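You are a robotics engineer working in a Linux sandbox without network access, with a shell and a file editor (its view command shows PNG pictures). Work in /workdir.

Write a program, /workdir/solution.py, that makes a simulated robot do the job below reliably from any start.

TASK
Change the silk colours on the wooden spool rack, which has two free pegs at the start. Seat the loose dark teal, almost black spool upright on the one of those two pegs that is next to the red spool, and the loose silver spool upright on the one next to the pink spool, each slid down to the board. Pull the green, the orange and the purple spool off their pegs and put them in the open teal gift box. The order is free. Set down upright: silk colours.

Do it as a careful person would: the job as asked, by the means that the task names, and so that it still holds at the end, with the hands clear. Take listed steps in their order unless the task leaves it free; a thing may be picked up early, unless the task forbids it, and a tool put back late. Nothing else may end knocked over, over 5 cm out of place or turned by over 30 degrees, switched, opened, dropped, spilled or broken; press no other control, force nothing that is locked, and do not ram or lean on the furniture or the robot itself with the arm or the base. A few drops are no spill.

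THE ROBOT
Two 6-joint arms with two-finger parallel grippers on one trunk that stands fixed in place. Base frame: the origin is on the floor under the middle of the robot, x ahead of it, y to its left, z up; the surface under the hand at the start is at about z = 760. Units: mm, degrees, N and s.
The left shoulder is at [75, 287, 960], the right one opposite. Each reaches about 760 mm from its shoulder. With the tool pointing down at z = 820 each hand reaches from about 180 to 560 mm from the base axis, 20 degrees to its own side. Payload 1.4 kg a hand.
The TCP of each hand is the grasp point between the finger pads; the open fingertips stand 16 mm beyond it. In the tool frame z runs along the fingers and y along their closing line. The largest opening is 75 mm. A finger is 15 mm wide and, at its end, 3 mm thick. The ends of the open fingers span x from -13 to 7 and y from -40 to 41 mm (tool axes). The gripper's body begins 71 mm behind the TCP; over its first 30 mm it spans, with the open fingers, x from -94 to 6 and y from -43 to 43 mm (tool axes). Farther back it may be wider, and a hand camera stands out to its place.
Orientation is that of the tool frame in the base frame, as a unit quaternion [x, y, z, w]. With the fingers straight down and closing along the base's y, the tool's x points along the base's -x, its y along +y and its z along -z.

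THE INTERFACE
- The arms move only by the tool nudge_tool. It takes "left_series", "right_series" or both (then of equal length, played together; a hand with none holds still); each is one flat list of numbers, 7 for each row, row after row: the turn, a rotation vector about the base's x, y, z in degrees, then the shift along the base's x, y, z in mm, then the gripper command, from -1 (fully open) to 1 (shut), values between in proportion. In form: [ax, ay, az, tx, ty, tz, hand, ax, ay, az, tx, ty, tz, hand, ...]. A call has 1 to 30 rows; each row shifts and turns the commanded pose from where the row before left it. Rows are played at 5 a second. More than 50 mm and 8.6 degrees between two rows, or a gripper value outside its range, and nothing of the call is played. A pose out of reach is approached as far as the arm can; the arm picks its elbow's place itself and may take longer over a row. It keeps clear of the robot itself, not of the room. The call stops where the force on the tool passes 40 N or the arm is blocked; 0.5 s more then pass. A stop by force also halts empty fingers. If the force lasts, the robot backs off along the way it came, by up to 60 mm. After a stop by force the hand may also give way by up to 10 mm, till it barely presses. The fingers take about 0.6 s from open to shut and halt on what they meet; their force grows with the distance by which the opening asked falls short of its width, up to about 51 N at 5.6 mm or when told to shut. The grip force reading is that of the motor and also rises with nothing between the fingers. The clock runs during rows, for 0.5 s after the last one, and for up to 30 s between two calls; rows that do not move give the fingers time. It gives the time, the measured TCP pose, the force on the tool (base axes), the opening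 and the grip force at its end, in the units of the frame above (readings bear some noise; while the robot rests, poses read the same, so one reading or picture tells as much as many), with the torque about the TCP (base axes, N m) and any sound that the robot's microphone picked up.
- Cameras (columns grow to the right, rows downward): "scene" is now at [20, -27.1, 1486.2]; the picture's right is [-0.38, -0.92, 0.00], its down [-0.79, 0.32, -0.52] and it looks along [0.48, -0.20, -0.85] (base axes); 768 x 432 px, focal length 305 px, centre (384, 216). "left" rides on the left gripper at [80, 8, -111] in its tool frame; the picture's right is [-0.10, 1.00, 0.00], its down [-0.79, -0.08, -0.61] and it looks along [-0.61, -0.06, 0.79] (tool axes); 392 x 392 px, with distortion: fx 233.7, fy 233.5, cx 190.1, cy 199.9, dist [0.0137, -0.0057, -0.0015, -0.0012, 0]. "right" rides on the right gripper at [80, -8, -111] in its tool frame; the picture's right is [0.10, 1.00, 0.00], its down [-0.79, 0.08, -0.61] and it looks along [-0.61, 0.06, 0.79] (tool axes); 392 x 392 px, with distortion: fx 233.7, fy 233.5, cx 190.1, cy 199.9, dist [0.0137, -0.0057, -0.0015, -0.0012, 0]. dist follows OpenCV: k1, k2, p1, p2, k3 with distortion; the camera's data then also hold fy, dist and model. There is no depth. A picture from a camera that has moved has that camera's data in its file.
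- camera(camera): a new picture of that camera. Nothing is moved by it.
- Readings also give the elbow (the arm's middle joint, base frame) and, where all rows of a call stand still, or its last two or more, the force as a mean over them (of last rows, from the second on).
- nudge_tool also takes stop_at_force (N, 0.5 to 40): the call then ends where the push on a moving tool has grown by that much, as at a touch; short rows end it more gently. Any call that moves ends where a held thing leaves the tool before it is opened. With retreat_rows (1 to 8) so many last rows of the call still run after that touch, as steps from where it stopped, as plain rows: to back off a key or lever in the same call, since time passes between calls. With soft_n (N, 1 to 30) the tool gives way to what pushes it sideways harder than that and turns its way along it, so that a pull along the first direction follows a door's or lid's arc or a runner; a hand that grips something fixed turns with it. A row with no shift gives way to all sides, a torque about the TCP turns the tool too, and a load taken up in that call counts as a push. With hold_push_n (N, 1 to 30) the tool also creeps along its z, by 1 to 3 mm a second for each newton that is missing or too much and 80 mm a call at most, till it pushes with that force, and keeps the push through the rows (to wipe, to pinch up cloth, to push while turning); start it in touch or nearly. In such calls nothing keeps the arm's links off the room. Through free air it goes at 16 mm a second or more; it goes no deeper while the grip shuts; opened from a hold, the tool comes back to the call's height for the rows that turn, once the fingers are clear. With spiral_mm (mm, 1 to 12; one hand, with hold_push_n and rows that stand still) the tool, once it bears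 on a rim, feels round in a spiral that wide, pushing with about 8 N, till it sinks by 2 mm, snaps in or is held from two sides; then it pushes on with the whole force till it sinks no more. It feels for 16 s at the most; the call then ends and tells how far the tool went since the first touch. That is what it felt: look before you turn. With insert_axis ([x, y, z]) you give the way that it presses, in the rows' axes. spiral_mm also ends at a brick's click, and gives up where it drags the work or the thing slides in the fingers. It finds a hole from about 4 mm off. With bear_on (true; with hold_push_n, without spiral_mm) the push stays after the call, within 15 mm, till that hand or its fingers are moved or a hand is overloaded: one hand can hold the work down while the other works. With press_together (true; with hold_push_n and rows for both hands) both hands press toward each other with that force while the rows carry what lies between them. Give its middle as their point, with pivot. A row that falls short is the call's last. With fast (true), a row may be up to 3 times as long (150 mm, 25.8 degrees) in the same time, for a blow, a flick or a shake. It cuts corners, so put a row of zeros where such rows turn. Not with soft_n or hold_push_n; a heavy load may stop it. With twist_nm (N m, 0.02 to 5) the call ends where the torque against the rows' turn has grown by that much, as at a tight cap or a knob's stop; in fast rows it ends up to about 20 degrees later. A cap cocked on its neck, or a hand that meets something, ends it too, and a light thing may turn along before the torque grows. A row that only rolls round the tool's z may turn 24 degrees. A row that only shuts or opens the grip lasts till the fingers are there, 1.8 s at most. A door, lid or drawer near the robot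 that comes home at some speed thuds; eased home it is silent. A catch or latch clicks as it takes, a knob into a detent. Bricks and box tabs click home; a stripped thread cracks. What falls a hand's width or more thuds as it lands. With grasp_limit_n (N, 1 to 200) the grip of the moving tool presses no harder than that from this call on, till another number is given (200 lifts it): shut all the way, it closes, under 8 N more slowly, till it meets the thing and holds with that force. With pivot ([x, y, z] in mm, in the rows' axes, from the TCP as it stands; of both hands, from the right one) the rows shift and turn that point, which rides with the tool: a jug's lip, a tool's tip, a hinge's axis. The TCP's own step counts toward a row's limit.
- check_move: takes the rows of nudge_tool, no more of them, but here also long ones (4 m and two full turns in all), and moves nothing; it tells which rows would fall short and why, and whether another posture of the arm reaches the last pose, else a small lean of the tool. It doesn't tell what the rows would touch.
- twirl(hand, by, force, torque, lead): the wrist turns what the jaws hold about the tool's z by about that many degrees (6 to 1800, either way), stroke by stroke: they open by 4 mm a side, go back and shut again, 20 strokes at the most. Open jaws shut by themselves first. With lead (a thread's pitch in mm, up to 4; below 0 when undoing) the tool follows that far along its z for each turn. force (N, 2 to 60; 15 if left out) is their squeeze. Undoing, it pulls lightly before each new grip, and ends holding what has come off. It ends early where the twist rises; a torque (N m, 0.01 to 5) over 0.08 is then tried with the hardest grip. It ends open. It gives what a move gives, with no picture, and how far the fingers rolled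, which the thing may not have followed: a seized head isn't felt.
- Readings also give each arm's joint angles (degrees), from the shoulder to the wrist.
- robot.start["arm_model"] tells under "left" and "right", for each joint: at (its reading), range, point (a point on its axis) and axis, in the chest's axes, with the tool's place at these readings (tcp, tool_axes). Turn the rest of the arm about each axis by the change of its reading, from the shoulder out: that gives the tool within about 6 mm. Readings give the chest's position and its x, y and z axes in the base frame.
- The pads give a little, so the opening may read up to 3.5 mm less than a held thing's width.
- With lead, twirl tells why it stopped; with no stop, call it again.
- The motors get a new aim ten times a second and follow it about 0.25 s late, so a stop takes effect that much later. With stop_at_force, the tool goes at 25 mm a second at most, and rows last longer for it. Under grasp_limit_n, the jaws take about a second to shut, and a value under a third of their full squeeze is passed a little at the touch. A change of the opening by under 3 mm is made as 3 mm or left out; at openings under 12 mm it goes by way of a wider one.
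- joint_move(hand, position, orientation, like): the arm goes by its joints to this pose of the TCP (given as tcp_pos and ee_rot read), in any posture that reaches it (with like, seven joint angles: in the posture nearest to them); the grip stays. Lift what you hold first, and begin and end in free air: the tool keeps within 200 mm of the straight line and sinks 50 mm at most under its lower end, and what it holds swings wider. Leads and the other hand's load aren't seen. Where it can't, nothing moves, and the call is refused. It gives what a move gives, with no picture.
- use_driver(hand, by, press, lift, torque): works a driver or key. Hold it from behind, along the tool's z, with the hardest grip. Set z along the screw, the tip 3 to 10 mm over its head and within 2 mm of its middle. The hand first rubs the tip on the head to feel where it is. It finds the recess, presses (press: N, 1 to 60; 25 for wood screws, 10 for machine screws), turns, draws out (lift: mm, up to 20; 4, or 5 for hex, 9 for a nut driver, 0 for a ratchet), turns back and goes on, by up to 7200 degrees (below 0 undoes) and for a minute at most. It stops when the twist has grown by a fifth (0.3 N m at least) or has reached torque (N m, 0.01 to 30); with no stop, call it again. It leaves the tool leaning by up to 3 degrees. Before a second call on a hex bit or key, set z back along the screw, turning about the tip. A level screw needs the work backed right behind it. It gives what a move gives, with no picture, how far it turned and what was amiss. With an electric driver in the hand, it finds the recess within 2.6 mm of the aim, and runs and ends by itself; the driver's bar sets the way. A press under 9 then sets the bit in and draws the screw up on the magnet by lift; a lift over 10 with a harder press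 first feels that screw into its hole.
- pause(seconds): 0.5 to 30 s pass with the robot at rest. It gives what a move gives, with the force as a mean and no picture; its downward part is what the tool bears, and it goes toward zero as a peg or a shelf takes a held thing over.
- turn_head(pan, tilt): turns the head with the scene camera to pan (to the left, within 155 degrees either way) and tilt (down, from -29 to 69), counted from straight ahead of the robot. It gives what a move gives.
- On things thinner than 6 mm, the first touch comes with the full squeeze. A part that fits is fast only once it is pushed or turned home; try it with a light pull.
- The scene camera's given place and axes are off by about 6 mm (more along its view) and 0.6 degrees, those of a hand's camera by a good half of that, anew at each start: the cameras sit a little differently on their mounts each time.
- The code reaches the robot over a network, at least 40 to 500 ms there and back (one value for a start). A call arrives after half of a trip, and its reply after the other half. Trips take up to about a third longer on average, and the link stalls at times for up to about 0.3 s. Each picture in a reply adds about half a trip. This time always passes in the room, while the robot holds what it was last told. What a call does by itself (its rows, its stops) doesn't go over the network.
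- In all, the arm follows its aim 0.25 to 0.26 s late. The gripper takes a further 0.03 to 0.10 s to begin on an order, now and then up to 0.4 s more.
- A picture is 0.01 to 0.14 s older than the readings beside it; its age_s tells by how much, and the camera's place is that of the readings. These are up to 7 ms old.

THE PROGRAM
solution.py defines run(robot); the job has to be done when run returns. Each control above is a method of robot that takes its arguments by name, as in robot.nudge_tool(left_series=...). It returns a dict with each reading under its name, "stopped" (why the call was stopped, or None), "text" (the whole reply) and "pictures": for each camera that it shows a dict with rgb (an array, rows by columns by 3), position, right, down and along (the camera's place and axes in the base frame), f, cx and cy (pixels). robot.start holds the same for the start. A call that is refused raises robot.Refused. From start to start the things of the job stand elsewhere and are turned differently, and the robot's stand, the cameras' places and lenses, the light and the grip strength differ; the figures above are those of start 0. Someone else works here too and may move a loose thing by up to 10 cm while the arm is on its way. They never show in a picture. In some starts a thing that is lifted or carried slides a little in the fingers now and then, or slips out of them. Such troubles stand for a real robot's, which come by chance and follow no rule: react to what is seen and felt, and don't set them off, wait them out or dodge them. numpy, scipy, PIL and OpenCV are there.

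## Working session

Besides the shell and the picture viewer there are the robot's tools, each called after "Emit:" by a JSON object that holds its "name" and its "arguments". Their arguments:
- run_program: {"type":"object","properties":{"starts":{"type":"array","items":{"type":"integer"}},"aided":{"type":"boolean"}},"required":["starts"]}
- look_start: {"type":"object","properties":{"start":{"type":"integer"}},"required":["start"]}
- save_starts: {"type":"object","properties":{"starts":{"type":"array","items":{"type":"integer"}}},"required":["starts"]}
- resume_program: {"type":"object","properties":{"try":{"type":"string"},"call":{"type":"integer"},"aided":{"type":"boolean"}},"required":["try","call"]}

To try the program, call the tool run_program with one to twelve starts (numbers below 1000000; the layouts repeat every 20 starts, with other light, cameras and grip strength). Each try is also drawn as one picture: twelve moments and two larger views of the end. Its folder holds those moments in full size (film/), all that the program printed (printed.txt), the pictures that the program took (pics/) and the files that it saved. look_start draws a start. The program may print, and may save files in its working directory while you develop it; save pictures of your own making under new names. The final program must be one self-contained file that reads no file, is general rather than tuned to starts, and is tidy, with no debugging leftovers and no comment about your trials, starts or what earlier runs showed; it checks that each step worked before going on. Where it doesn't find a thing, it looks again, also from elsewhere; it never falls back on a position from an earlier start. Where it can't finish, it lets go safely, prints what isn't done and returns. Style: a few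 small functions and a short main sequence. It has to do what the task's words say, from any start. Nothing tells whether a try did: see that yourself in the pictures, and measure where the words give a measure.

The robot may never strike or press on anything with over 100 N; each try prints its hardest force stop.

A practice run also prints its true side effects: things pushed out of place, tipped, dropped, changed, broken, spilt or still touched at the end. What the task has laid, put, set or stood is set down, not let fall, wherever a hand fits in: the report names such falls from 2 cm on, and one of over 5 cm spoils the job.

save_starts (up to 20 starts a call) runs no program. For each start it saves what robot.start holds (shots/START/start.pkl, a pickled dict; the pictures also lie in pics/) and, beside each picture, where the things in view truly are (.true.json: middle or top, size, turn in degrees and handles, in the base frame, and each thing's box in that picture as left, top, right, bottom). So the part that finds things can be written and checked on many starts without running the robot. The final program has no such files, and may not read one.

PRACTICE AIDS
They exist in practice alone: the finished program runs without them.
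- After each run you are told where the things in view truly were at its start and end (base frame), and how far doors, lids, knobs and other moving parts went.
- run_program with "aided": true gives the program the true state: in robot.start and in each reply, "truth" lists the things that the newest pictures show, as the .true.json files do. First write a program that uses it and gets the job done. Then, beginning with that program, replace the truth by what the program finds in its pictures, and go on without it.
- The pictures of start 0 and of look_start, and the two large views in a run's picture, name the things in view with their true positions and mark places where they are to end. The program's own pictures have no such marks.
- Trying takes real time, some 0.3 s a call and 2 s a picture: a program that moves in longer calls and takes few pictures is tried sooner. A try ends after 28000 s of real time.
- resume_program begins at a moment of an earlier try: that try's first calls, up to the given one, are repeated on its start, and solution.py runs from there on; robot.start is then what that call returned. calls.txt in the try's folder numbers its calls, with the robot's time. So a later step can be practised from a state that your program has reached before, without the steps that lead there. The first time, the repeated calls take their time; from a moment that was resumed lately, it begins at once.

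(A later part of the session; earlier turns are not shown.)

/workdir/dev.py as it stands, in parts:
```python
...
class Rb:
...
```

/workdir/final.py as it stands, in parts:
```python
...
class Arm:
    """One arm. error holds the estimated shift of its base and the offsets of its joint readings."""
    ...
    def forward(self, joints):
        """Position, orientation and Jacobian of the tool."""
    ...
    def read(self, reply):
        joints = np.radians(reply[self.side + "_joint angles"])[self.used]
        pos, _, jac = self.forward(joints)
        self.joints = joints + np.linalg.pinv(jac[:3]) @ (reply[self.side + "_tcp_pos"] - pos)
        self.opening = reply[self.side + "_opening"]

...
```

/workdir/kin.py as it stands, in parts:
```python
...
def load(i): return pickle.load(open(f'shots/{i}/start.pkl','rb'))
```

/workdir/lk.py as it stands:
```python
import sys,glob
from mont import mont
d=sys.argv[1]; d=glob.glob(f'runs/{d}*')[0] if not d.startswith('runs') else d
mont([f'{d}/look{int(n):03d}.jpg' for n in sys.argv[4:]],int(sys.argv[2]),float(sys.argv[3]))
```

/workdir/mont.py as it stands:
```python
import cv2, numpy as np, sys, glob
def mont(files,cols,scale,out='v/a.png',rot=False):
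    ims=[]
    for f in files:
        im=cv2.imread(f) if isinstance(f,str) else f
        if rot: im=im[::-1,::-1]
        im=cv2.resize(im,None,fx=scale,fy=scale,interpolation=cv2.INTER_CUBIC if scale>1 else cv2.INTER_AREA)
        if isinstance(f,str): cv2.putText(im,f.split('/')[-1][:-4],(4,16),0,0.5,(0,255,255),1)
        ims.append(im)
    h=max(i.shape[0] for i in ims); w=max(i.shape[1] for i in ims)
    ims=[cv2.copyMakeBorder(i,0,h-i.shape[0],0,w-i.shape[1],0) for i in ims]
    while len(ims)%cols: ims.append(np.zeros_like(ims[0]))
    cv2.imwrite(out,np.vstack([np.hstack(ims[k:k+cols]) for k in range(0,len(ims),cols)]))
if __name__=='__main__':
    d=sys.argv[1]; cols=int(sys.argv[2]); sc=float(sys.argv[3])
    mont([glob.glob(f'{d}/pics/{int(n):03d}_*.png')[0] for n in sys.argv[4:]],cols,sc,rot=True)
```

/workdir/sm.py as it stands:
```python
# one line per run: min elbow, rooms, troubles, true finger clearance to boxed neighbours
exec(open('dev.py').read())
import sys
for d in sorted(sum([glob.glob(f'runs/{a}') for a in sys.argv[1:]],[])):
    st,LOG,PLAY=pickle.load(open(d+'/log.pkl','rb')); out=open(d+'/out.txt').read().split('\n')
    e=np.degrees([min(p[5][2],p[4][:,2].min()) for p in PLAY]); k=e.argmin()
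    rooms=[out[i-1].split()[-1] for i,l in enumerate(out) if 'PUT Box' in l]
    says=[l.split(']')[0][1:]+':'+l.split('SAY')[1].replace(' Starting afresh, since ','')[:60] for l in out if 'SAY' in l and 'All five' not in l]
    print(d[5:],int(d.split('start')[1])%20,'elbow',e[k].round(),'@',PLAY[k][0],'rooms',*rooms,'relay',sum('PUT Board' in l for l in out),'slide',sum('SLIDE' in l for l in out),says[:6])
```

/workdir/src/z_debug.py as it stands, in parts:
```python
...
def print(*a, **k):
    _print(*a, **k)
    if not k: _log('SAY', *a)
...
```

Emit:
{"name": "run_program", "arguments": {"starts": [130,127,123,122,129,120,124,115,116,114], "aided": true}}

```text
start 130: the program ran to its end; ended at 1050 s after 563 calls; force stops 0; side effects: none; picture: runs/024_start130/film.png
truly, at the start (base frame, mm): spare silk spool middle [552.0, 38.0, 788.0], turned 14.0 degrees; second front peg top [564.0, -84.0, 774.0], turned -135.0 degrees; spare silk spool middle [412.0, -106.0, 788.0], turned 64.0 degrees; fourth front peg top [497.0, -152.0, 774.0], turned -135.0 degrees; silk thread spool middle [575.0, -162.0, 802.0], turned -119.0 degrees; gift box middle [716.0, 52.0, 796.0], turned 134.0 degrees; silk thread spool middle [644.0, -94.0, 802.0], turned 147.0 degrees; silk thread spool middle [606.0, -129.0, 802.0], turned -166.0 degrees; silk thread spool middle [428.0, -218.0, 802.0], turned 100.0 degrees; silk thread spool middle [462.0, -189.0, 802.0], turned 53.0 degrees; silk thread spool middle [473.0, -264.0, 802.0], turned 22.0 degrees; silk thread spool middle [505.0, -231.0, 802.0], turned -25.0 degrees; silk thread spool middle [533.0, -118.0, 802.0], turned -41.0 degrees; silk thread spool middle [541.0, -194.0, 802.0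], turned -72.0 degrees; spool rack middle [535.0, -157.0, 791.0], turned -135.0 degrees; silk thread spool middle [600.0, -52.0, 802.0], turned -135.0 degrees
truly, at the end (base frame, mm): spare silk spool middle [564.0, -85.0, 802.0], turned -56.0 degrees; second front peg top [564.0, -84.0, 774.0], turned -135.0 degrees; spare silk spool middle [498.0, -152.0, 802.0], turned 54.0 degrees; fourth front peg top [497.0, -152.0, 774.0], turned -135.0 degrees; silk thread spool middle [715.0, 29.0, 791.0], turned -85.0 degrees; gift box middle [706.0, 55.0, 796.0], turned 134.0 degrees; silk thread spool middle [690.0, 50.0, 791.0], turned 179.0 degrees; silk thread spool middle [725.0, 73.0, 791.0], turned -83.0 degrees; oval stone middle [292.0, -564.0, 765.0], turned -128.0 degrees; oval stone middle [312.0, -565.0, 765.0], turned -56.0 degrees; round stone middle [348.0, -531.0, 765.0], turned -10.0 degrees; round stone middle [342.0, -545.0, 765.0], turned -59.0 degrees; round stone middle [335.0, -559.0, 765.0], turned 12.0 degrees; oval stone middle [318.0, -582.0, 765.0], turned -125.0 degrees; stone tray middle [325.0, -573.0, 767.0], turned -135.0 degrees; round stone middle [331.0, -583.0, 765.0], turned 25.0 degrees
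All five spools are in their places.

start 127: the program ran to its end; ended at 1142 s after 567 calls; force stops 0; side effects: none; picture: runs/024_start127/film.png
truly, at the start (base frame, mm): spare silk spool middle [497.0, 57.0, 788.0], turned -129.0 degrees; second front peg top [564.0, -84.0, 774.0], turned -135.0 degrees; spare silk spool middle [438.0, -110.0, 788.0], turned -18.0 degrees; fourth front peg top [497.0, -152.0, 774.0], turned -135.0 degrees; silk thread spool middle [575.0, -162.0, 802.0], turned -119.0 degrees; gift box middle [681.0, 93.0, 796.0], turned 162.0 degrees; silk thread spool middle [644.0, -94.0, 802.0], turned 147.0 degrees; silk thread spool middle [606.0, -129.0, 802.0], turned -166.0 degrees; silk thread spool middle [428.0, -218.0, 802.0], turned 100.0 degrees; silk thread spool middle [462.0, -189.0, 802.0], turned 53.0 degrees; silk thread spool middle [505.0, -231.0, 802.0], turned -25.0 degrees; silk thread spool middle [533.0, -119.0, 802.0], turned -41.0 degrees; silk thread spool middle [541.0, -195.0, 802.0], turned -72.0 degrees; spool rack middle [535.0, -157.0, 791.0], turned -135.0 degrees; silk thread spool middle [600.0, -52.0, 802.0], turned -135.0 degrees
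truly, at the end (base frame, mm): spare silk spool middle [565.0, -84.0, 802.0], turned -134.0 degrees; second front peg top [564.0, -84.0, 774.0], turned -135.0 degrees; spare silk spool middle [495.0, -152.0, 802.0], turned -26.0 degrees; fourth front peg top [497.0, -152.0, 774.0], turned -135.0 degrees; silk thread spool middle [684.0, 108.0, 791.0], turned -52.0 degrees; gift box middle [663.0, 95.0, 796.0], turned 160.0 degrees; silk thread spool middle [652.0, 100.0, 791.0], turned -146.0 degrees; silk thread spool middle [670.0, 71.0, 791.0], turned -116.0 degrees; oval stone middle [292.0, -564.0, 765.0], turned -128.0 degrees; oval stone middle [312.0, -565.0, 765.0], turned -56.0 degrees; round stone middle [347.0, -531.0, 765.0], turned -10.0 degrees; round stone middle [342.0, -545.0, 765.0], turned -59.0 degrees; round stone middle [335.0, -559.0, 765.0], turned 12.0 degrees; stone tray middle [325.0, -573.0, 767.0], turned -135.0 degrees; oval stone middle [318.0, -583.0, 765.0], turned -125.0 degrees; round stone middle [331.0, -583.0, 765.0], turned 25.0 degrees
truly, parts that move: kitchen scale tare button slides from 0 (shut) to 2 (open) mm: -0 at the start, -0 to -0 on the way, -0 at the end
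All five spools are in their places.

start 123: the program ran to its end; ended at 697 s after 402 calls; force stops 0; side effects: none; picture: runs/024_start123/film.png
truly, at the start (base frame, mm): spare silk spool middle [570.0, 117.0, 788.0], turned 120.0 degrees; second front peg top [564.0, -14.0, 774.0], turned -135.0 degrees; spare silk spool middle [453.0, -35.0, 788.0], turned -134.0 degrees; fourth front peg top [497.0, -81.0, 774.0], turned -135.0 degrees; silk thread spool middle [575.0, -92.0, 802.0], turned -119.0 degrees; gift box middle [707.0, 83.0, 796.0], turned -125.0 degrees; silk thread spool middle [644.0, -24.0, 802.0], turned 147.0 degrees; silk thread spool middle [606.0, -58.0, 802.0], turned -166.0 degrees; silk thread spool middle [428.0, -147.0, 802.0], turned 100.0 degrees; silk thread spool middle [462.0, -118.0, 802.0], turned 53.0 degrees; silk thread spool middle [472.0, -193.0, 802.0], turned 22.0 degrees; silk thread spool middle [505.0, -161.0, 802.0], turned -25.0 degrees; silk thread spool middle [533.0, -48.0, 802.0], turned -41.0 degrees; silk thread spool middle [541.0, -124.0, 802.0], turned -72.0 degrees; spool rack middle [535.0, -86.0, 791.0], turned -135.0 degrees; silk thread spool middle [600.0, 19.0, 802.0], turned -135.0 degrees
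truly, at the end (base frame, mm): spare silk spool middle [564.0, -13.0, 802.0], turned 92.0 degrees; second front peg top [564.0, -14.0, 774.0], turned -135.0 degrees; spare silk spool middle [498.0, -81.0, 802.0], turned -142.0 degrees; fourth front peg top [497.0, -81.0, 774.0], turned -135.0 degrees; silk thread spool middle [732.0, 94.0, 791.0], turned -94.0 degrees; gift box middle [701.0, 92.0, 796.0], turned -126.0 degrees; silk thread spool middle [704.0, 105.0, 791.0], turned 142.0 degrees; silk thread spool middle [709.0, 62.0, 791.0], turned 176.0 degrees; oval stone middle [292.0, -494.0, 765.0], turned -128.0 degrees; oval stone middle [312.0, -495.0, 765.0], turned -56.0 degrees; oval stone middle [318.0, -512.0, 765.0], turned -125.0 degrees; stone tray middle [325.0, -502.0, 767.0], turned -135.0 degrees; round stone middle [347.0, -461.0, 765.0], turned -10.0 degrees; round stone middle [331.0, -513.0, 765.0], turned 25.0 degrees; round stone middle [360.0, -513.0, 765.0], turned -66.0 degrees; steel dish middle [428.0, -583.0, 776.0], turned -135.0 degrees
truly, parts that move: glue stick slides from 0 (shut) to 55 (open) mm: 0 at the start, 0 to 0 on the way, 0 at the end
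All five spools are in their places.

start 122: the program ran to its end; ended at 637 s after 369 calls; force stops 0; side effects: none; picture: runs/024_start122/film.png
truly, at the start (base frame, mm): spare silk spool middle [454.0, 44.0, 788.0], turned 43.0 degrees; second front peg top [494.0, -84.0, 774.0], turned -135.0 degrees; spare silk spool middle [371.0, -97.0, 788.0], turned -128.0 degrees; fourth front peg top [426.0, -152.0, 774.0], turned -135.0 degrees; silk thread spool middle [505.0, -162.0, 802.0], turned -119.0 degrees; gift box middle [682.0, 104.0, 796.0], turned -84.0 degrees; silk thread spool middle [573.0, -94.0, 802.0], turned 147.0 degrees; silk thread spool middle [535.0, -129.0, 802.0], turned -166.0 degrees; silk thread spool middle [358.0, -218.0, 802.0], turned 100.0 degrees; silk thread spool middle [392.0, -189.0, 802.0], turned 53.0 degrees; silk thread spool middle [402.0, -264.0, 802.0], turned 22.0 degrees; silk thread spool middle [435.0, -231.0, 802.0], turned -25.0 degrees; silk thread spool middle [462.0, -118.0, 802.0], turned -41.0 degrees; silk thread spool middle [470.0, -194.0, 802.0], turned -72.0 degrees; spool rack middle [465.0, -157.0, 791.0], turned -135.0 degrees; glue cap middle [437.0, -297.0, 779.0], turned 49.0 degrees
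truly, at the end (base frame, mm): spare silk spool middle [494.0, -84.0, 802.0], turned 27.0 degrees; second front peg top [494.0, -84.0, 774.0], turned -135.0 degrees; spare silk spool middle [427.0, -152.0, 802.0], turned -139.0 degrees; fourth front peg top [426.0, -152.0, 774.0], turned -135.0 degrees; silk thread spool middle [695.0, 87.0, 791.0], turned -115.0 degrees; gift box middle [670.0, 108.0, 796.0], turned -84.0 degrees; silk thread spool middle [667.0, 110.0, 791.0], turned -170.0 degrees; silk thread spool middle [695.0, 130.0, 791.0], turned -106.0 degrees; round stone middle [277.0, -531.0, 765.0], turned -10.0 degrees; round stone middle [272.0, -545.0, 765.0], turned -59.0 degrees; oval stone middle [221.0, -564.0, 765.0], turned -128.0 degrees; oval stone middle [241.0, -565.0, 765.0], turned -56.0 degrees; stone tray middle [255.0, -573.0, 767.0], turned -135.0 degrees; oval stone middle [247.0, -582.0, 765.0], turned -125.0 degrees; oval stone middle [301.0, -556.0, 765.0], turned -102.0 degrees; round stone middle [261.0, -583.0, 765.0], turned 25.0 degrees
truly, parts that move: kitchen scale tare button slides from 0 (shut) to 2 (open) mm: -0 at the start, -0 to -0 on the way, -0 at the end
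All five spools are in their places.

start 129: the program ran to its end; ended at 868 s after 522 calls; force stops 0; side effects: none; picture: runs/024_start129/film.png
truly, at the start (base frame, mm): spare silk spool middle [579.0, 18.0, 788.0], turned 140.0 degrees; second front peg top [600.0, -49.0, 774.0], turned -135.0 degrees; spare silk spool middle [458.0, -60.0, 788.0], turned 7.0 degrees; fourth front peg top [532.0, -117.0, 774.0], turned -135.0 degrees; silk thread spool middle [611.0, -127.0, 802.0], turned -119.0 degrees; gift box middle [655.0, 144.0, 796.0], turned -63.0 degrees; silk thread spool middle [679.0, -59.0, 802.0], turned 147.0 degrees; silk thread spool middle [641.0, -93.0, 802.0], turned -166.0 degrees; silk thread spool middle [464.0, -183.0, 802.0], turned 100.0 degrees; silk thread spool middle [498.0, -153.0, 802.0], turned 53.0 degrees; silk thread spool middle [508.0, -228.0, 802.0], turned 22.0 degrees; silk thread spool middle [541.0, -196.0, 802.0], turned -25.0 degrees; glue cap middle [543.0, -262.0, 779.0], turned 49.0 degrees; silk thread spool middle [576.0, -159.0, 802.0], turned -72.0 degrees; silk thread spool middle [568.0, -83.0, 802.0], turned -41.0 degrees; spool rack middle [571.0, -122.0, 791.0], turned -135.0 degrees
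truly, at the end (base frame, mm): spare silk spool middle [602.0, -50.0, 802.0], turned 124.0 degrees; second front peg top [600.0, -49.0, 774.0], turned -135.0 degrees; spare silk spool middle [532.0, -119.0, 802.0], turned -2.0 degrees; fourth front peg top [532.0, -117.0, 774.0], turned -135.0 degrees; silk thread spool middle [687.0, 151.0, 791.0], turned -54.0 degrees; gift box middle [656.0, 143.0, 796.0], turned -61.0 degrees; silk thread spool middle [642.0, 142.0, 791.0], turned 166.0 degrees; silk thread spool middle [664.0, 117.0, 791.0], turned -129.0 degrees; oval stone middle [327.0, -529.0, 765.0], turned -128.0 degrees; oval stone middle [353.0, -547.0, 765.0], turned -125.0 degrees; stone tray middle [361.0, -537.0, 767.0], turned -135.0 degrees; round stone middle [383.0, -496.0, 765.0], turned -10.0 degrees; round stone middle [367.0, -548.0, 765.0], turned 25.0 degrees; cotton swab middle [364.0, -682.0, 762.0], turned -55.0 degrees; glue gun switch middle [183.0, -778.0, 791.0], slid to 0.0 (shut 0.0, open 8.0); glue gun trigger middle [221.0, -769.0, 776.0], turned to -0.0 degrees (shut 0.0, open 22.0)
truly, parts that move: glue gun switch slides from 0 (shut) to 8 (open) mm: 0 at the start, 0 to 0 on the way, 0 at the end; glue gun trigger turns from 0 (shut) to 22 (open) degrees: -0 at the start, -0 to -0 on the way, -0 at the end
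All five spools are in their places.

start 120: the program ran to its end; ended at 568 s after 303 calls; force stops 0; side effects: none; picture: runs/024_start120/film.png
truly, at the start (base frame, mm): spare silk spool middle [424.0, -12.0, 788.0], turned -22.0 degrees; second front peg top [494.0, -84.0, 774.0], turned -135.0 degrees; spare silk spool middle [330.0, -61.0, 788.0], turned 162.0 degrees; fourth front peg top [426.0, -152.0, 774.0], turned -135.0 degrees; silk thread spool middle [505.0, -162.0, 802.0], turned -119.0 degrees; gift box middle [623.0, 47.0, 796.0], turned -36.0 degrees; silk thread spool middle [573.0, -94.0, 802.0], turned 147.0 degrees; silk thread spool middle [535.0, -129.0, 802.0], turned -166.0 degrees; silk thread spool middle [358.0, -218.0, 802.0], turned 100.0 degrees; silk thread spool middle [392.0, -189.0, 802.0], turned 53.0 degrees; silk thread spool middle [402.0, -264.0, 802.0], turned 22.0 degrees; silk thread spool middle [435.0, -231.0, 802.0], turned -25.0 degrees; silk thread spool middle [470.0, -194.0, 802.0], turned -72.0 degrees; glue cap middle [437.0, -297.0, 779.0], turned 49.0 degrees; silk thread spool middle [462.0, -118.0, 802.0], turned -41.0 degrees; spool rack middle [465.0, -157.0, 791.0], turned -135.0 degrees
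truly, at the end (base frame, mm): spare silk spool middle [492.0, -85.0, 802.0], turned -32.0 degrees; second front peg top [494.0, -84.0, 774.0], turned -135.0 degrees; spare silk spool middle [426.0, -153.0, 802.0], turned 146.0 degrees; fourth front peg top [426.0, -152.0, 774.0], turned -135.0 degrees; silk thread spool middle [630.0, 18.0, 791.0], turned -134.0 degrees; gift box middle [622.0, 48.0, 796.0], turned -36.0 degrees; silk thread spool middle [610.0, 43.0, 791.0], turned 148.0 degrees; silk thread spool middle [645.0, 56.0, 791.0], turned -138.0 degrees; oval stone middle [221.0, -564.0, 765.0], turned -128.0 degrees; oval stone middle [241.0, -565.0, 765.0], turned -56.0 degrees; round stone middle [264.0, -559.0, 765.0], turned 12.0 degrees; stone tray middle [255.0, -573.0, 767.0], turned -135.0 degrees; oval stone middle [247.0, -582.0, 765.0], turned -125.0 degrees; round stone middle [261.0, -583.0, 765.0], turned 25.0 degrees; silk thread spool middle [358.0, -218.0, 802.0], turned 100.0 degrees; silk thread spool middle [402.0, -264.0, 802.0], turned 22.0 degrees
All five spools are in their places.

start 124: the program ran to its end; ended at 708 s after 361 calls; force stops 0; side effects: none; picture: runs/024_start124/film.png
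truly, at the start (base frame, mm): spare silk spool middle [545.0, 54.0, 788.0], turned 69.0 degrees; second front peg top [564.0, -14.0, 774.0], turned -135.0 degrees; spare silk spool middle [407.0, -37.0, 788.0], turned -125.0 degrees; fourth front peg top [497.0, -81.0, 774.0], turned -135.0 degrees; silk thread spool middle [575.0, -92.0, 802.0], turned -119.0 degrees; gift box middle [643.0, 132.0, 796.0], turned 10.0 degrees; silk thread spool middle [644.0, -24.0, 802.0], turned 147.0 degrees; silk thread spool middle [606.0, -58.0, 802.0], turned -166.0 degrees; silk thread spool middle [428.0, -147.0, 802.0], turned 100.0 degrees; silk thread spool middle [462.0, -118.0, 802.0], turned 53.0 degrees; silk thread spool middle [472.0, -193.0, 802.0], turned 22.0 degrees; silk thread spool middle [505.0, -161.0, 802.0], turned -25.0 degrees; silk thread spool middle [541.0, -124.0, 802.0], turned -72.0 degrees; silk thread spool middle [533.0, -48.0, 802.0], turned -41.0 degrees; glue cap middle [508.0, -226.0, 779.0], turned 49.0 degrees; spool rack middle [535.0, -86.0, 791.0], turned -135.0 degrees
truly, at the end (base frame, mm): spare silk spool middle [566.0, -14.0, 802.0], turned 51.0 degrees; second front peg top [564.0, -14.0, 774.0], turned -135.0 degrees; spare silk spool middle [496.0, -82.0, 802.0], turned -136.0 degrees; fourth front peg top [497.0, -81.0, 774.0], turned -135.0 degrees; silk thread spool middle [671.0, 117.0, 791.0], turned -99.0 degrees; gift box middle [644.0, 132.0, 796.0], turned 10.0 degrees; silk thread spool middle [640.0, 120.0, 791.0], turned -176.0 degrees; silk thread spool middle [654.0, 157.0, 791.0], turned -92.0 degrees; oval stone middle [292.0, -494.0, 765.0], turned -128.0 degrees; oval stone middle [312.0, -495.0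, 765.0], turned -56.0 degrees; oval stone middle [318.0, -512.0, 765.0], turned -125.0 degrees; stone tray middle [325.0, -502.0, 767.0], turned -135.0 degrees; round stone middle [342.0, -474.0, 765.0], turned -59.0 degrees; round stone middle [347.0, -461.0, 765.0], turned -10.0 degrees; round stone middle [331.0, -513.0, 765.0], turned 25.0 degrees; cotton swab middle [329.0, -647.0, 762.0], turned -55.0 degrees
truly, parts that move: glue stick slides from 0 (shut) to 55 (open) mm: 0 at the start, 0 to 0 on the way, 0 at the end
All five spools are in their places.

start 115: the program ran to its end; ended at 563 s after 333 calls; force stops 0; side effects: none; picture: runs/024_start115/film.png
truly, at the start (base frame, mm): spare silk spool middle [444.0, 74.0, 788.0], turned 7.0 degrees; second front peg top [494.0, -14.0, 774.0], turned -135.0 degrees; spare silk spool middle [313.0, 12.0, 788.0], turned 37.0 degrees; fourth front peg top [426.0, -81.0, 774.0], turned -135.0 degrees; silk thread spool middle [505.0, -92.0, 802.0], turned -119.0 degrees; gift box middle [640.0, 127.0, 796.0], turned 39.0 degrees; silk thread spool middle [573.0, -24.0, 802.0], turned 147.0 degrees; silk thread spool middle [535.0, -58.0, 802.0], turned -166.0 degrees; silk thread spool middle [358.0, -147.0, 802.0], turned 100.0 degrees; silk thread spool middle [392.0, -118.0, 802.0], turned 53.0 degrees; silk thread spool middle [402.0, -193.0, 802.0], turned 22.0 degrees; silk thread spool middle [435.0, -161.0, 802.0], turned -25.0 degrees; silk thread spool middle [470.0, -124.0, 802.0], turned -72.0 degrees; silk thread spool middle [462.0, -48.0, 802.0], turned -41.0 degrees; spool rack middle [465.0, -86.0, 791.0], turned -135.0 degrees; silk thread spool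 middle [529.0, 19.0, 802.0], turned -135.0 degrees
truly, at the end (base frame, mm): spare silk spool middle [494.0, -15.0, 802.0], turned -9.0 degrees; second front peg top [494.0, -14.0, 774.0], turned -135.0 degrees; spare silk spool middle [426.0, -81.0, 802.0], turned 18.0 degrees; fourth front peg top [426.0, -81.0, 774.0], turned -135.0 degrees; silk thread spool middle [620.0, 127.0, 791.0], turned -130.0 degrees; gift box middle [638.0, 129.0, 796.0], turned 40.0 degrees; silk thread spool middle [656.0, 150.0, 791.0], turned -173.0 degrees; silk thread spool middle [651.0, 106.0, 791.0], turned 178.0 degrees; oval stone middle [221.0, -494.0, 765.0], turned -128.0 degrees; oval stone middle [241.0, -495.0, 765.0], turned -56.0 degrees; round stone middle [277.0, -461.0, 765.0], turned -10.0 degrees; round stone middle [272.0, -474.0, 765.0], turned -59.0 degrees; round stone middle [264.0, -489.0, 765.0], turned 12.0 degrees; oval stone middle [247.0, -512.0, 765.0], turned -125.0 degrees; stone tray middle [255.0, -502.0, 767.0], turned -135.0 degrees; round stone middle [261.0, -513.0, 765.0], turned 25.0 degrees
truly, parts that move: glue gun trigger turns from 0 (shut) to 22 (open) degrees: -0 at the start, -0 to -0 on the way, -0 at the end; kitchen scale tare button slides from 0 (shut) to 2 (open) mm: -0 at the start, -0 to -0 on the way, -0 at the end
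All five spools are in their places.

start 116: the program ran to its end; ended at 622 s after 316 calls; force stops 0; side effects: none; picture: runs/024_start116/film.png
truly, at the start (base frame, mm): spare silk spool middle [515.0, 46.0, 788.0], turned 63.0 degrees; second front peg top [529.0, -49.0, 774.0], turned -135.0 degrees; spare silk spool middle [355.0, -58.0, 788.0], turned -60.0 degrees; fourth front peg top [461.0, -117.0, 774.0], turned -135.0 degrees; silk thread spool middle [540.0, -127.0, 802.0], turned -119.0 degrees; gift box middle [639.0, 141.0, 796.0], turned 9.0 degrees; silk thread spool middle [609.0, -59.0, 802.0], turned 147.0 degrees; silk thread spool middle [571.0, -93.0, 802.0], turned -166.0 degrees; silk thread spool middle [393.0, -183.0, 802.0], turned 100.0 degrees; silk thread spool middle [427.0, -153.0, 802.0], turned 53.0 degrees; silk thread spool middle [470.0, -196.0, 802.0], turned -25.0 degrees; silk thread spool middle [498.0, -83.0, 802.0], turned -41.0 degrees; silk thread spool middle [506.0, -159.0, 802.0], turned -72.0 degrees; spool rack middle [500.0, -122.0, 791.0], turned -135.0 degrees; silk thread spool middle [564.0, -16.0, 802.0], turned -135.0 degrees; fabric glue bottle middle [520.0, -303.0, 779.0], turned 49.0 degrees
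truly, at the end (base frame, mm): spare silk spool middle [531.0, -49.0, 802.0], turned 78.0 degrees; second front peg top [529.0, -49.0, 774.0], turned -135.0 degrees; spare silk spool middle [461.0, -117.0, 802.0], turned -74.0 degrees; fourth front peg top [461.0, -117.0, 774.0], turned -135.0 degrees; silk thread spool middle [666.0, 125.0, 791.0], turned -94.0 degrees; gift box middle [640.0, 141.0, 796.0], turned 8.0 degrees; silk thread spool middle [640.0, 142.0, 791.0], turned -172.0 degrees; silk thread spool middle [662.0, 164.0, 791.0], turned -109.0 degrees; oval stone middle [257.0, -529.0, 765.0], turned -128.0 degrees; round stone middle [312.0, -496.0, 765.0], turned -10.0 degrees; round stone middle [307.0, -509.0, 765.0], turned -59.0 degrees; round stone middle [300.0, -524.0, 765.0], turned 12.0 degrees; stone tray middle [290.0, -537.0, 767.0], turned -135.0 degrees; oval stone middle [321.0, -533.0, 765.0], turned -12.0 degrees; oval stone middle [337.0, -520.0, 765.0], turned -102.0 degrees; round stone middle [325.0, -548.0, 765.0], turned -66.0 degrees
truly, parts that move: glue gun trigger turns from 0 (shut) to 22 (open) degrees: -0 at the start, -0 to -0 on the way, -0 at the end; kitchen scale tare button slides from 0 (shut) to 2 (open) mm: -0 at the start, -0 to -0 on the way, -0 at the end
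All five spools are in their places.

start 114: the program ran to its end; ended at 542 s after 331 calls; force stops 0; side effects: none; picture: runs/024_start114/film.png
truly, at the start (base frame, mm): spare silk spool middle [443.0, 103.0, 788.0], turned -47.0 degrees; second front peg top [529.0, 22.0, 774.0], turned -135.0 degrees; spare silk spool middle [345.0, -23.0, 788.0], turned 71.0 degrees; fourth front peg top [461.0, -46.0, 774.0], turned -135.0 degrees; silk thread spool middle [540.0, -56.0, 802.0], turned -119.0 degrees; gift box middle [655.0, 163.0, 796.0], turned -97.0 degrees; silk thread spool middle [609.0, 12.0, 802.0], turned 147.0 degrees; silk thread spool middle [571.0, -23.0, 802.0], turned -166.0 degrees; silk thread spool middle [393.0, -112.0, 802.0], turned 100.0 degrees; silk thread spool middle [427.0, -83.0, 802.0], turned 53.0 degrees; silk thread spool middle [437.0, -158.0, 802.0], turned 22.0 degrees; silk thread spool middle [470.0, -125.0, 802.0], turned -25.0 degrees; silk thread spool middle [506.0, -88.0, 802.0], turned -72.0 degrees; silk thread spool middle [498.0, -12.0, 802.0], turned -41.0 degrees; spool rack middle [500.0, -51.0, 791.0], turned -135.0 degrees; fabric glue bottle middle [520.0, -232.0, 779.0], turned 49.0 degrees
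truly, at the end (base frame, mm): spare silk spool middle [530.0, 22.0, 802.0], turned -62.0 degrees; second front peg top [529.0, 22.0, 774.0], turned -135.0 degrees; spare silk spool middle [461.0, -46.0, 802.0], turned 59.0 degrees; fourth front peg top [461.0, -46.0, 774.0], turned -135.0 degrees; silk thread spool middle [691.0, 182.0, 791.0], turned -72.0 degrees; gift box middle [658.0, 164.0, 796.0], turned -97.0 degrees; silk thread spool middle [652.0, 186.0, 791.0], turned -173.0 degrees; silk thread spool middle [661.0, 145.0, 791.0], turned -147.0 degrees; oval stone middle [257.0, -458.0, 765.0], turned -128.0 degrees; oval stone middle [277.0, -459.0, 765.0], turned -56.0 degrees; oval stone middle [282.0, -476.0, 765.0], turned -125.0 degrees; round stone middle [300.0, -453.0, 765.0], turned 12.0 degrees; stone tray middle [290.0, -467.0, 767.0], turned -135.0 degrees; round stone middle [307.0, -439.0, 765.0], turned -59.0 degrees; round stone middle [296.0, -477.0, 765.0], turned 25.0 degrees; round stone middle [312.0, -425.0, 765.0], turned -10.0 degrees
truly, parts that move: kitchen scale tare button slides from 0 (shut) to 2 (open) mm: -0 at the start, -0 to -0 on the way, -0 at the end
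All five spools are in their places.
```

```bash
cd /workdir; python3 sm.py '024_*'; cut -c1-200 /tmp/C.txt | tail -n +10; sed -n '/^\[137\]/,/^\[172\]/p' runs/019_start92/out.txt | cut -c1-220; python3 lk.py 019_start92 2 0.7 162 165
```

```text
024_start114 14 elbow 39.0 @ 226 rooms 2.7 2.0 2.5 relay 0 slide 0 []
024_start115 15 elbow 40.0 @ 300 rooms 2.5 1.8 0.6 relay 0 slide 0 []
024_start116 16 elbow 44.0 @ 123 rooms 3.0 1.8 1.4 relay 0 slide 0 []
024_start120 0 elbow 43.0 @ 194 rooms 3.1 0.7 1.9 relay 0 slide 0 []
024_start122 2 elbow 44.0 @ 360 rooms 3.3 1.1 2.5 relay 0 slide 2 []
024_start123 3 elbow 45.0 @ 138 rooms 2.9 2.2 1.9 relay 0 slide 2 []
024_start124 4 elbow 45.0 @ 280 rooms 2.8 0.3 2.0 relay 0 slide 0 []
024_start127 7 elbow 39.0 @ 270 rooms 2.1 2.3 1.4 relay 3 slide 2 []
024_start129 9 elbow 37.0 @ 358 rooms 2.5 2.3 1.5 relay 3 slide 0 []
024_start130 10 elbow 42.0 @ 397 rooms 3.0 2.5 3.4 relay 3 slide 2 []
4 pu:L53(5)>Box or:R41(7)>Boa or:L41(10)>Box[9.5 6.6|3.5 13|19] gr:L53(7)>Box[2.0 20.3|-0.4 6|12] | OK;  75
15 pu:L45(5)>Box or:L45(9)>Box[4.8 12.1|0.5 18|11] gr:L45(10)>Box[2.5 7.2|1.1 21|10] | OK;  57
3 SL[-84  44]r9.7t57 pu:L49(5)>Box or:L53(6)>Box[5.5 20.5|2.2 3|33] gr:L53(6)>Box[5.6 7.9|2.3 30|48] SL[ 68 -36]r7.8t53 | OK;  74
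4 pu:L53(5)>Box or:L49(4)>Box[6.9 15.1|5.2 8|19] gr:L53(9)>Box[3.6 6.0|1.0 30|34] | OK;  61
15 pu:L41(5)>Box or:L41(6)>Box[3.0 10.7|0.5 8|12] gr:L41(10)>Box[6.5 16.5|4.4 15|20] | OK;  56
0 SL[-28  20]r6.9t41 pu:L53(6)>Box or:L49(6)>Box[3.3 12.7|4.9 8|38] gr:L49(7)>Box[6.4 8.8|4.4 27|50] | OK;  73
2 SL[-60  28]r6.9t49 pu:L49(6)>Box or:L49(6)>Box[6.9 20.5|5.6 3|22] gr:L49(7)>Box[5.8 5.2|2.4 27|41] SL[ 44 -20]r7.5t45 | OK;  48
9 SL[-28  -4]r5.0t41 pu:L61(5)>Box or:R49(7)>Boa or:L41(10)>Box[12.3 8.6|1.8 13|18] gr:R57(2)>Boa gr:L41(10)>Box[15.3 8.5|3.8 18|13] | OK;  94
14 pu:L45(5)>Box or:L41(8)>Box[11.2 18.9|3.5 13|14] gr:L41(7)>Box[6.2 6.1|2.7 12|23] | OK;  48
16 pu:L53(5)>Box or:L53(7)>Box[5.8 17.5|2.3 8|28] gr:L53(10)>Box[6.1 4.7|0.2 24|44] | OK;  52
[137]   look l [705.6 -10.5 850.7] d [0.8 0.6 0.4] Boa5 Box9 gre9 red9 
[142]   opening 0 -> 1.7 force 27.8 [704.4 -11.2 825.7]
[152]   opening 16 -> 15.7 force 0.0 [612.5  65.  827. ]
[159] SURVEY board [ 568.2 -124.6  760. ] box [649.2  95.6 760. ] {'purple': [609.0, -130.0], 'orange': [640.0, -97.0], 'green': [678.0, -62.0], 'silver': [530.0, -120.0], 'teal': [597.0, -52.0]} 12 {'red': 11, 'pink': 7
[159] TAKE left purple 53 -38 [ 608.9 -130.2  774. ] t 312.9
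[162]   look l [473.2 -41.2 948.9] d [-1.   2.5  0.1] Boa9 Box9 pur9 ora9 gre9 pin9 sil9 tea9 red9 
[163]   opening 42.0 -> 41.5 force 0.1 [473.8 -41.8 949.6]
[165]   look l [ 606.2 -128.8  921.7] d [0.2 0.3 0.7] pur1 ora2 gre3 
[165] SAY Starting afresh, since the hand camera shows something else than expected
[169] SURVEY board [ 568.2 -124.6  760. ] box [649.2  95.6 760. ] {'purple': [609.0, -130.0], 'orange': [640.0, -97.0], 'green': [678.0, -62.0], 'silver': [530.0, -120.0], 'teal': [597.0, -52.0]} 12 {'red': 11, 'pink': 7
[172]   look l [474.8 -28.3 935.1] d [ -0.8  17.4 -14.6] Boa9 Box9 pur9 ora9 gre9 pin9 sil9 tea9 red9 
```

View /workdir/v/a.png

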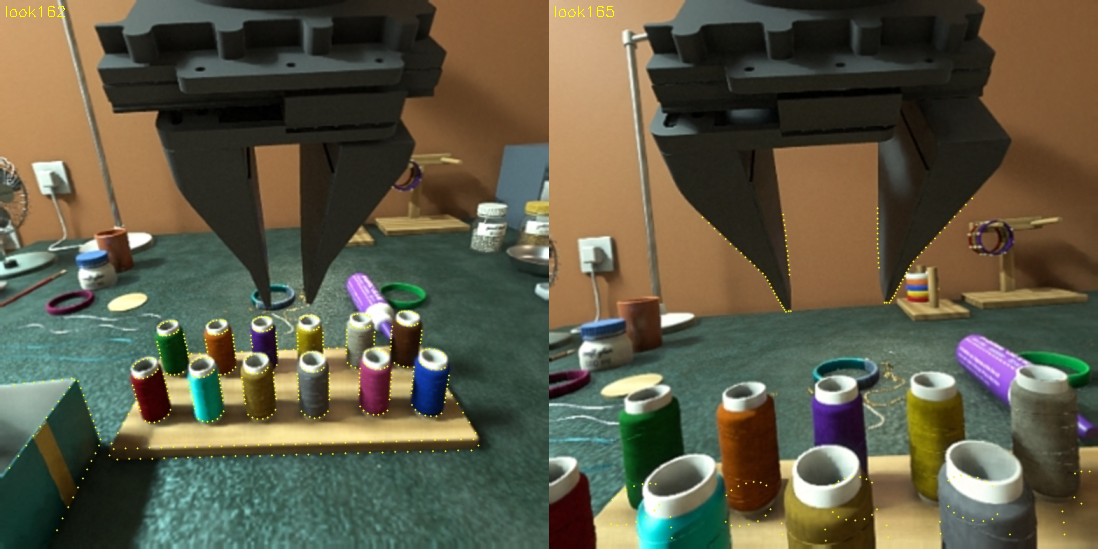

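```bash
cd /workdir && cat > t61.py <<'E'
exec(open('dev.py').read())
import sys
R=[]
for d in sorted(sum([glob.glob(f'runs/{a}') for a in sys.argv[1:]],[])):
    st,LOG,PLAY=pickle.load(open(d+'/log.pkl','rb')); arms={s:Arm(Rb(st),s) for s in('left','right')}
    for L in LOG:
        s=L['before']; a=arms[s['side']]; p,r,_=a.forward(s['joints']); e=np.array(L['pic']['position'])-(p+r@a.mount[0])
        R.append([np.degrees(s['joints'][2]),*e])
        if np.linalg.norm(e)>4: print(d[5:],L['n'],np.degrees(s['joints'][2]).round(),e)
R=np.array(R); print(len(R),np.percentile(np.linalg.norm(R[:,1:],axis=1),[50,90,99,100]), np.percentile(R[:,3],[1,10,50,90,99]))
E
python3 t61.py '019_*' '023_*' '024_*' | tail -40; grep -n "rep.keys\|camera(" t*.py | head -5
```

```text
019_start99 192 32.0 [-2.07  0.93 -4.04]
1701 [0.55 1.08 1.83 4.64] [-1.13 -0.55 -0.02  0.46  1.18]
t11.py:18:    def camera(s,camera): return dict(pictures={camera:s.pic})
t13.py:7:    def camera(s,camera): return r
```

```bash
cd /workdir && for d in runs/00[5-9]_* runs/01[0-3]_*; do [ -f $d/printed.txt ] && grep -v "All five" $d/printed.txt | head -2 | cut -c1-110 | sed "s|^|$(basename $d) |"; done | head -60; cat t49.py | head -20
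```

```text
006_start0 CRASH , in g
006_start0     r = f(self, *a, **k)
007_start0 Starting afresh, since the hand's way down is blocked
007_start0 Not done: []
008_start1 Starting afresh, since the peg is not where it was
008_start1 Starting afresh, since the peg is not where it was
008_start12 Starting afresh, since the box cannot be held
008_start12 Starting afresh, since there is no way to bring the green spool to its place
008_start13 Starting afresh, since the hand camera shows something else than expected
008_start13 Starting afresh, since the hand camera shows something else than expected
008_start16 Starting afresh, since the peg is not where it was
008_start16 Starting afresh, since the peg is not where it was
008_start3 Starting afresh, since the hand's way down is blocked
008_start3 Starting afresh, since the hand's way down is blocked
008_start7 Starting afresh, since the peg is not where it was
008_start7 Starting afresh, since a place is out of the left arm's reach
009_start21 CRASH :
009_start21                   ~~~~^~~~~~~~
009_start23 CRASH :
009_start23                   ~~~~^~~~~~~~
009_start27 CRASH :
009_start27                   ~~~~^~~~~~~~
009_start29 CRASH :
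009_start29                   ~~~~^~~~~~~~
009_start32 CRASH :
009_start32                   ~~~~^~~~~~~~
009_start36 CRASH :
009_start36                   ~~~~^~~~~~~~
010_start32 Starting afresh, since the left hand's way down is blocked
010_start32 Starting afresh, since the left hand's way down is blocked
011_start42 Starting afresh, since the left hand's way down is blocked
011_start43 Looking again, since the board is not to be seen
011_start43 Starting afresh, since the left hand's way down is blocked
011_start44 Looking again, since the board is not to be seen
011_start44 Looking again, since the board is not to be seen
011_start49 Looking again, since the box is not to be seen
011_start52 Starting afresh, since the box is not where it should be
011_start52 Starting afresh, since the box is not where it should be
011_start59 Starting afresh, since the box is not where it should be
011_start59 Looking again, since the board is not to be seen
012_start65 Starting afresh, since the left hand's way down is blocked
012_start66 Starting afresh, since the spool is not where it should be
012_start72 Starting afresh, since the hand camera shows something else than expected
012_start75 Starting afresh, since a place is out of the left arm's reach
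012_start76 Starting afresh, since the spool is not where it should be
012_start78 Starting afresh, since the left hand's way down is blocked
exec(open('dev.py').read())
import sys
F=[]
for d in sorted(sum([glob.glob('runs/'+p) for p in sys.argv[1:]],[])):
    st,LOG,PLAY=pickle.load(open(d+'/log.pkl','rb')); cur=None; out=[]
    for L in LOG:
        h=L['before']['held']
        if not h: cur=None; continue
        H0,H1=thing(h),thing(L['after']['held'])
        if cur is None: cur=dict(p=H0.pos,s=[],name=L['before']['held_name'],op=[]); out.append(cur)
        cur['s'].append((H1.pos-cur['p'])@H1.rot[:,2]); cur['op'].append(L['before']['opening'])
    big=[(c['name'],np.round(c['s'],1).tolist(),c['op'][0],c['op'][-1]) for c in out if np.abs(c['s']).max()>2.5]
    F+=[c['s'][-1] for c in out]
    if big: print(d[5:],big)
print(len(F),np.percentile(F,[1,10,50,90,99]))
```

```bash
cd /workdir && cat > t62.py <<'E'
import pickle,glob,numpy as np
n=0
for d in sorted(glob.glob('runs/0[012]*')):
    try: st,LOG,*_=pickle.load(open(d+'/log.pkl','rb'))
    except Exception: continue
    if not st.get('truth'): continue
    n+=1; first=[np.array(t['centre']) for t in st['truth'] if t['name']=='spare silk spool']; seen=set()
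    if len(first)<2: continue
    for L in LOG:
        for t in L.get('truth') or []:
            if t['name']=='spare silk spool' and t['centre'][2]<790:
                m=min(np.linalg.norm(t['centre']-f) for f in first)
                if m>6 and tuple(t['centre']) not in seen: seen.add(tuple(t['centre'])); print(d[5:],L['n'],t['centre'],round(m))
print(n)
E
python3 t62.py | head -30; for s in 66 76; do grep -B3 -A2 SAY runs/012_start$s/out.txt | head -7 | cut -c1-200; done
```

```text
[299]   look l [585.2 117.8 831.3] d [-3.  -4.5  1. ] Boa7 Box7 pin0 tea9 sil5 held [35.9 -0.  36.4] 52.5 op 26.2
[304]   opening 32.7 -> 33.3 force 0.0 [588.2 124.  813.1]
[310]   look l [591.1 128.  914.3] d [ 1.2  4.  -1.8] Boa8 Box9 Peg7 Peg9 pin8 red9 tea9 sil8 pur9 gre1 
[310] SAY Starting afresh, since the spool is not where it should be
[313] SURVEY board [ 496.3 -127.6  760. ] box [592.6 154.1 760. ] {'green': [590.0, 124.0], 'silver': [456.0, -123.0], 'teal': [524.0, -53.0], 'purple': [625.0, 150.0], 'orange': [601.0, 175.0]} 12 {'
[315] SURVEY board [ 496.3 -127.6  760. ] box [592.9 153.8 760. ] {'green': [591.0, 124.0], 'silver': [456.0, -123.0], 'teal': [524.0, -54.0], 'purple': [626.0, 150.0], 'orange': [601.0, 175.0]} 12 {'
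[315] SAY All five spools are in their places.
[70] TAKE right silver 13 39 [355.8 -63.2 760. ] t 111.4
[71]   opening 41.1 -> 40.8 force 0.0 [532.1 -46.1 915.3]
[73]   look r [353.7 -66.7 916.3] d [-0.5 -2.   1.4] Boa9 Box7 Peg8 pur9 ora9 gre9 pin9 sil3 tea7 
[73] SAY Starting afresh, since the spool is not where it should be
[76] SURVEY board [ 507.2 -117.2  760. ] box [644.7 149.  760. ] {'purple': [547.0, -123.0], 'orange': [578.0, -89.0], 'green': [616.0, -54.0], 'teal': [535.0, -44.0], 'silver': [358.0, -55.0]} 12 {'r
[76] TAKE right silver 13 39 [358.2 -54.8 760. ] t 124.0
--Traceback (most recent call last):
  File "/workdir/t62.py", line 10, in <module>
    for t in L.get('truth') or []:
             ^^^^^
AttributeError: 'tuple' object has no attribute 'get'
```

```bash
cd /workdir && sed -i "s/runs\/0\[012\]\*/runs\/0[12]*/" t62.py && python3 t62.py | head -30; grep -h "moved\|someone\|slipp\|slid in" -i runs/0*/printed.txt runs/0*/calls.txt | sort | uniq -c | head
```

```text
017_start85 139 [295.0, -167.0, 774.0] 113
017_start86 155 [341.0, -131.0, 774.0] 64
54
      9 Starting afresh, since slipped
```

```bash
cd /workdir && python3 - <<'E'
import ast,re
s=open('final.py').read(); t=ast.parse(s)
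names=[n.id for n in ast.walk(t) if isinstance(n,ast.Name) and isinstance(n.ctx,ast.Load)]+[n.attr for n in ast.walk(t) if isinstance(n,ast.Attribute) and isinstance(n.ctx,ast.Load)]
defs=[n.name for n in ast.walk(t) if isinstance(n,(ast.FunctionDef,ast.ClassDef))]+[n.id for n in ast.walk(t) if isinstance(n,ast.Name) and isinstance(n.ctx,ast.Store)]+[a.asname or a.name for n in ast.walk(t) if isinstance(n,(ast.Import,ast.ImportFrom)) for a in n.names]+[n.attr for n in ast.walk(t) if isinstance(n,ast.Attribute) and isinstance(n.ctx,ast.Store)]
print('unused',sorted(set(defs)-set(names)))
for i,l in enumerate(s.split('\n'),1):
    if len(l)>120: print(i,len(l),l.strip()[:70])
print(sorted([(n.end_lineno-n.lineno+1,n.name) for n in ast.walk(t) if isinstance(n,ast.FunctionDef)])[-8:])
E
python3 - <<'E'
import pickle,glob,numpy as np
for d in sorted(glob.glob('/workdir/runs/0[12]*')):
    try: st,LOG,*_=pickle.load(open(d+'/log.pkl','rb'))
    except Exception: continue
    if not st.get('truth') or 'SLIDE' in open(d+'/out.txt').read(): continue
    B=np.array([t['centre'] for L in [st]+LOG for t in L.get('truth') or [] if t['name']=='gift box'])
    if len(B) and np.abs(B-B[0]).max()>5: print(d[14:],np.abs(B-B[0]).max())
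E
```

```text
unused ['_', 'run']
147 123 return self.world(np.vstack([ring(r, self.height / 2, np.arange(12) * 
175 121 spans = np.array([np.sort([(mid - half - eye) / way, (mid + half - eye
240 129 maps = cv2.initUndistortRectifyMap(lens, np.array(picture["dist"], flo
434 122 rows = np.c_[np.degrees(turn_between(rot[:-1], rot[1:])), np.diff(pos,
455 126 leads.append(np.clip(leads[-1] + 4 * step, np.minimum(leads[-1], -self
533 127 view.place(pos + self.error[:3] + lever, rot @ self.mount[1], self.cov
589 126 side = np.exp(-((local[..., k] - sign * size[k] / 2) / CELL) ** 2) * (
596 122 """Of the rectangles in the picture, the one that the whole outline of
598 125 blocks = {kind(pos, turn(yaws[cell] * UP), [4, 4, 0, 0, 0, 0.04, 0]): 
601 122 fits = {board: np.sqrt(fit * np.mean([0, *view.match(spools_on(board))
610 122 block.rot = max(block.rot @ turn(np.outer(np.arange(ways), 2 * np.pi /
728 126 way, side, along, tilt = grid(np.arange(4) * np.pi / 2, [-1, 1], np.ar
730 124 pos = apply(turn(np.outer(way, UP)), np.c_[along, side * (BOX[1] - WAL
814 126 view.rgb *= np.float32(LIT_WOOD / np.percentile(sample(view.rgb, view.
820 129 racked = {names.get(k, k): spool for k, spool in enumerate(spools) if 
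909 139 self.approach(arm, lambda: tool_pose(arm.held, base.world(spot) - UP, 
971 128 grasps = {(arm, tilt): grasp_at(tilt, 10 if name in GIFTS else 18, spo
981 133 rooms = {way: min(takes[way][0], best_spot(way[0], grasp, relay, TAKE_
[(18, 'run'), (19, 'survey_rack'), (21, 'deliver'), (21, 'pick_up'), (22, 'best_spot_in'), (23, 'survey'), (24, 'look'), (26, 'match')]
```

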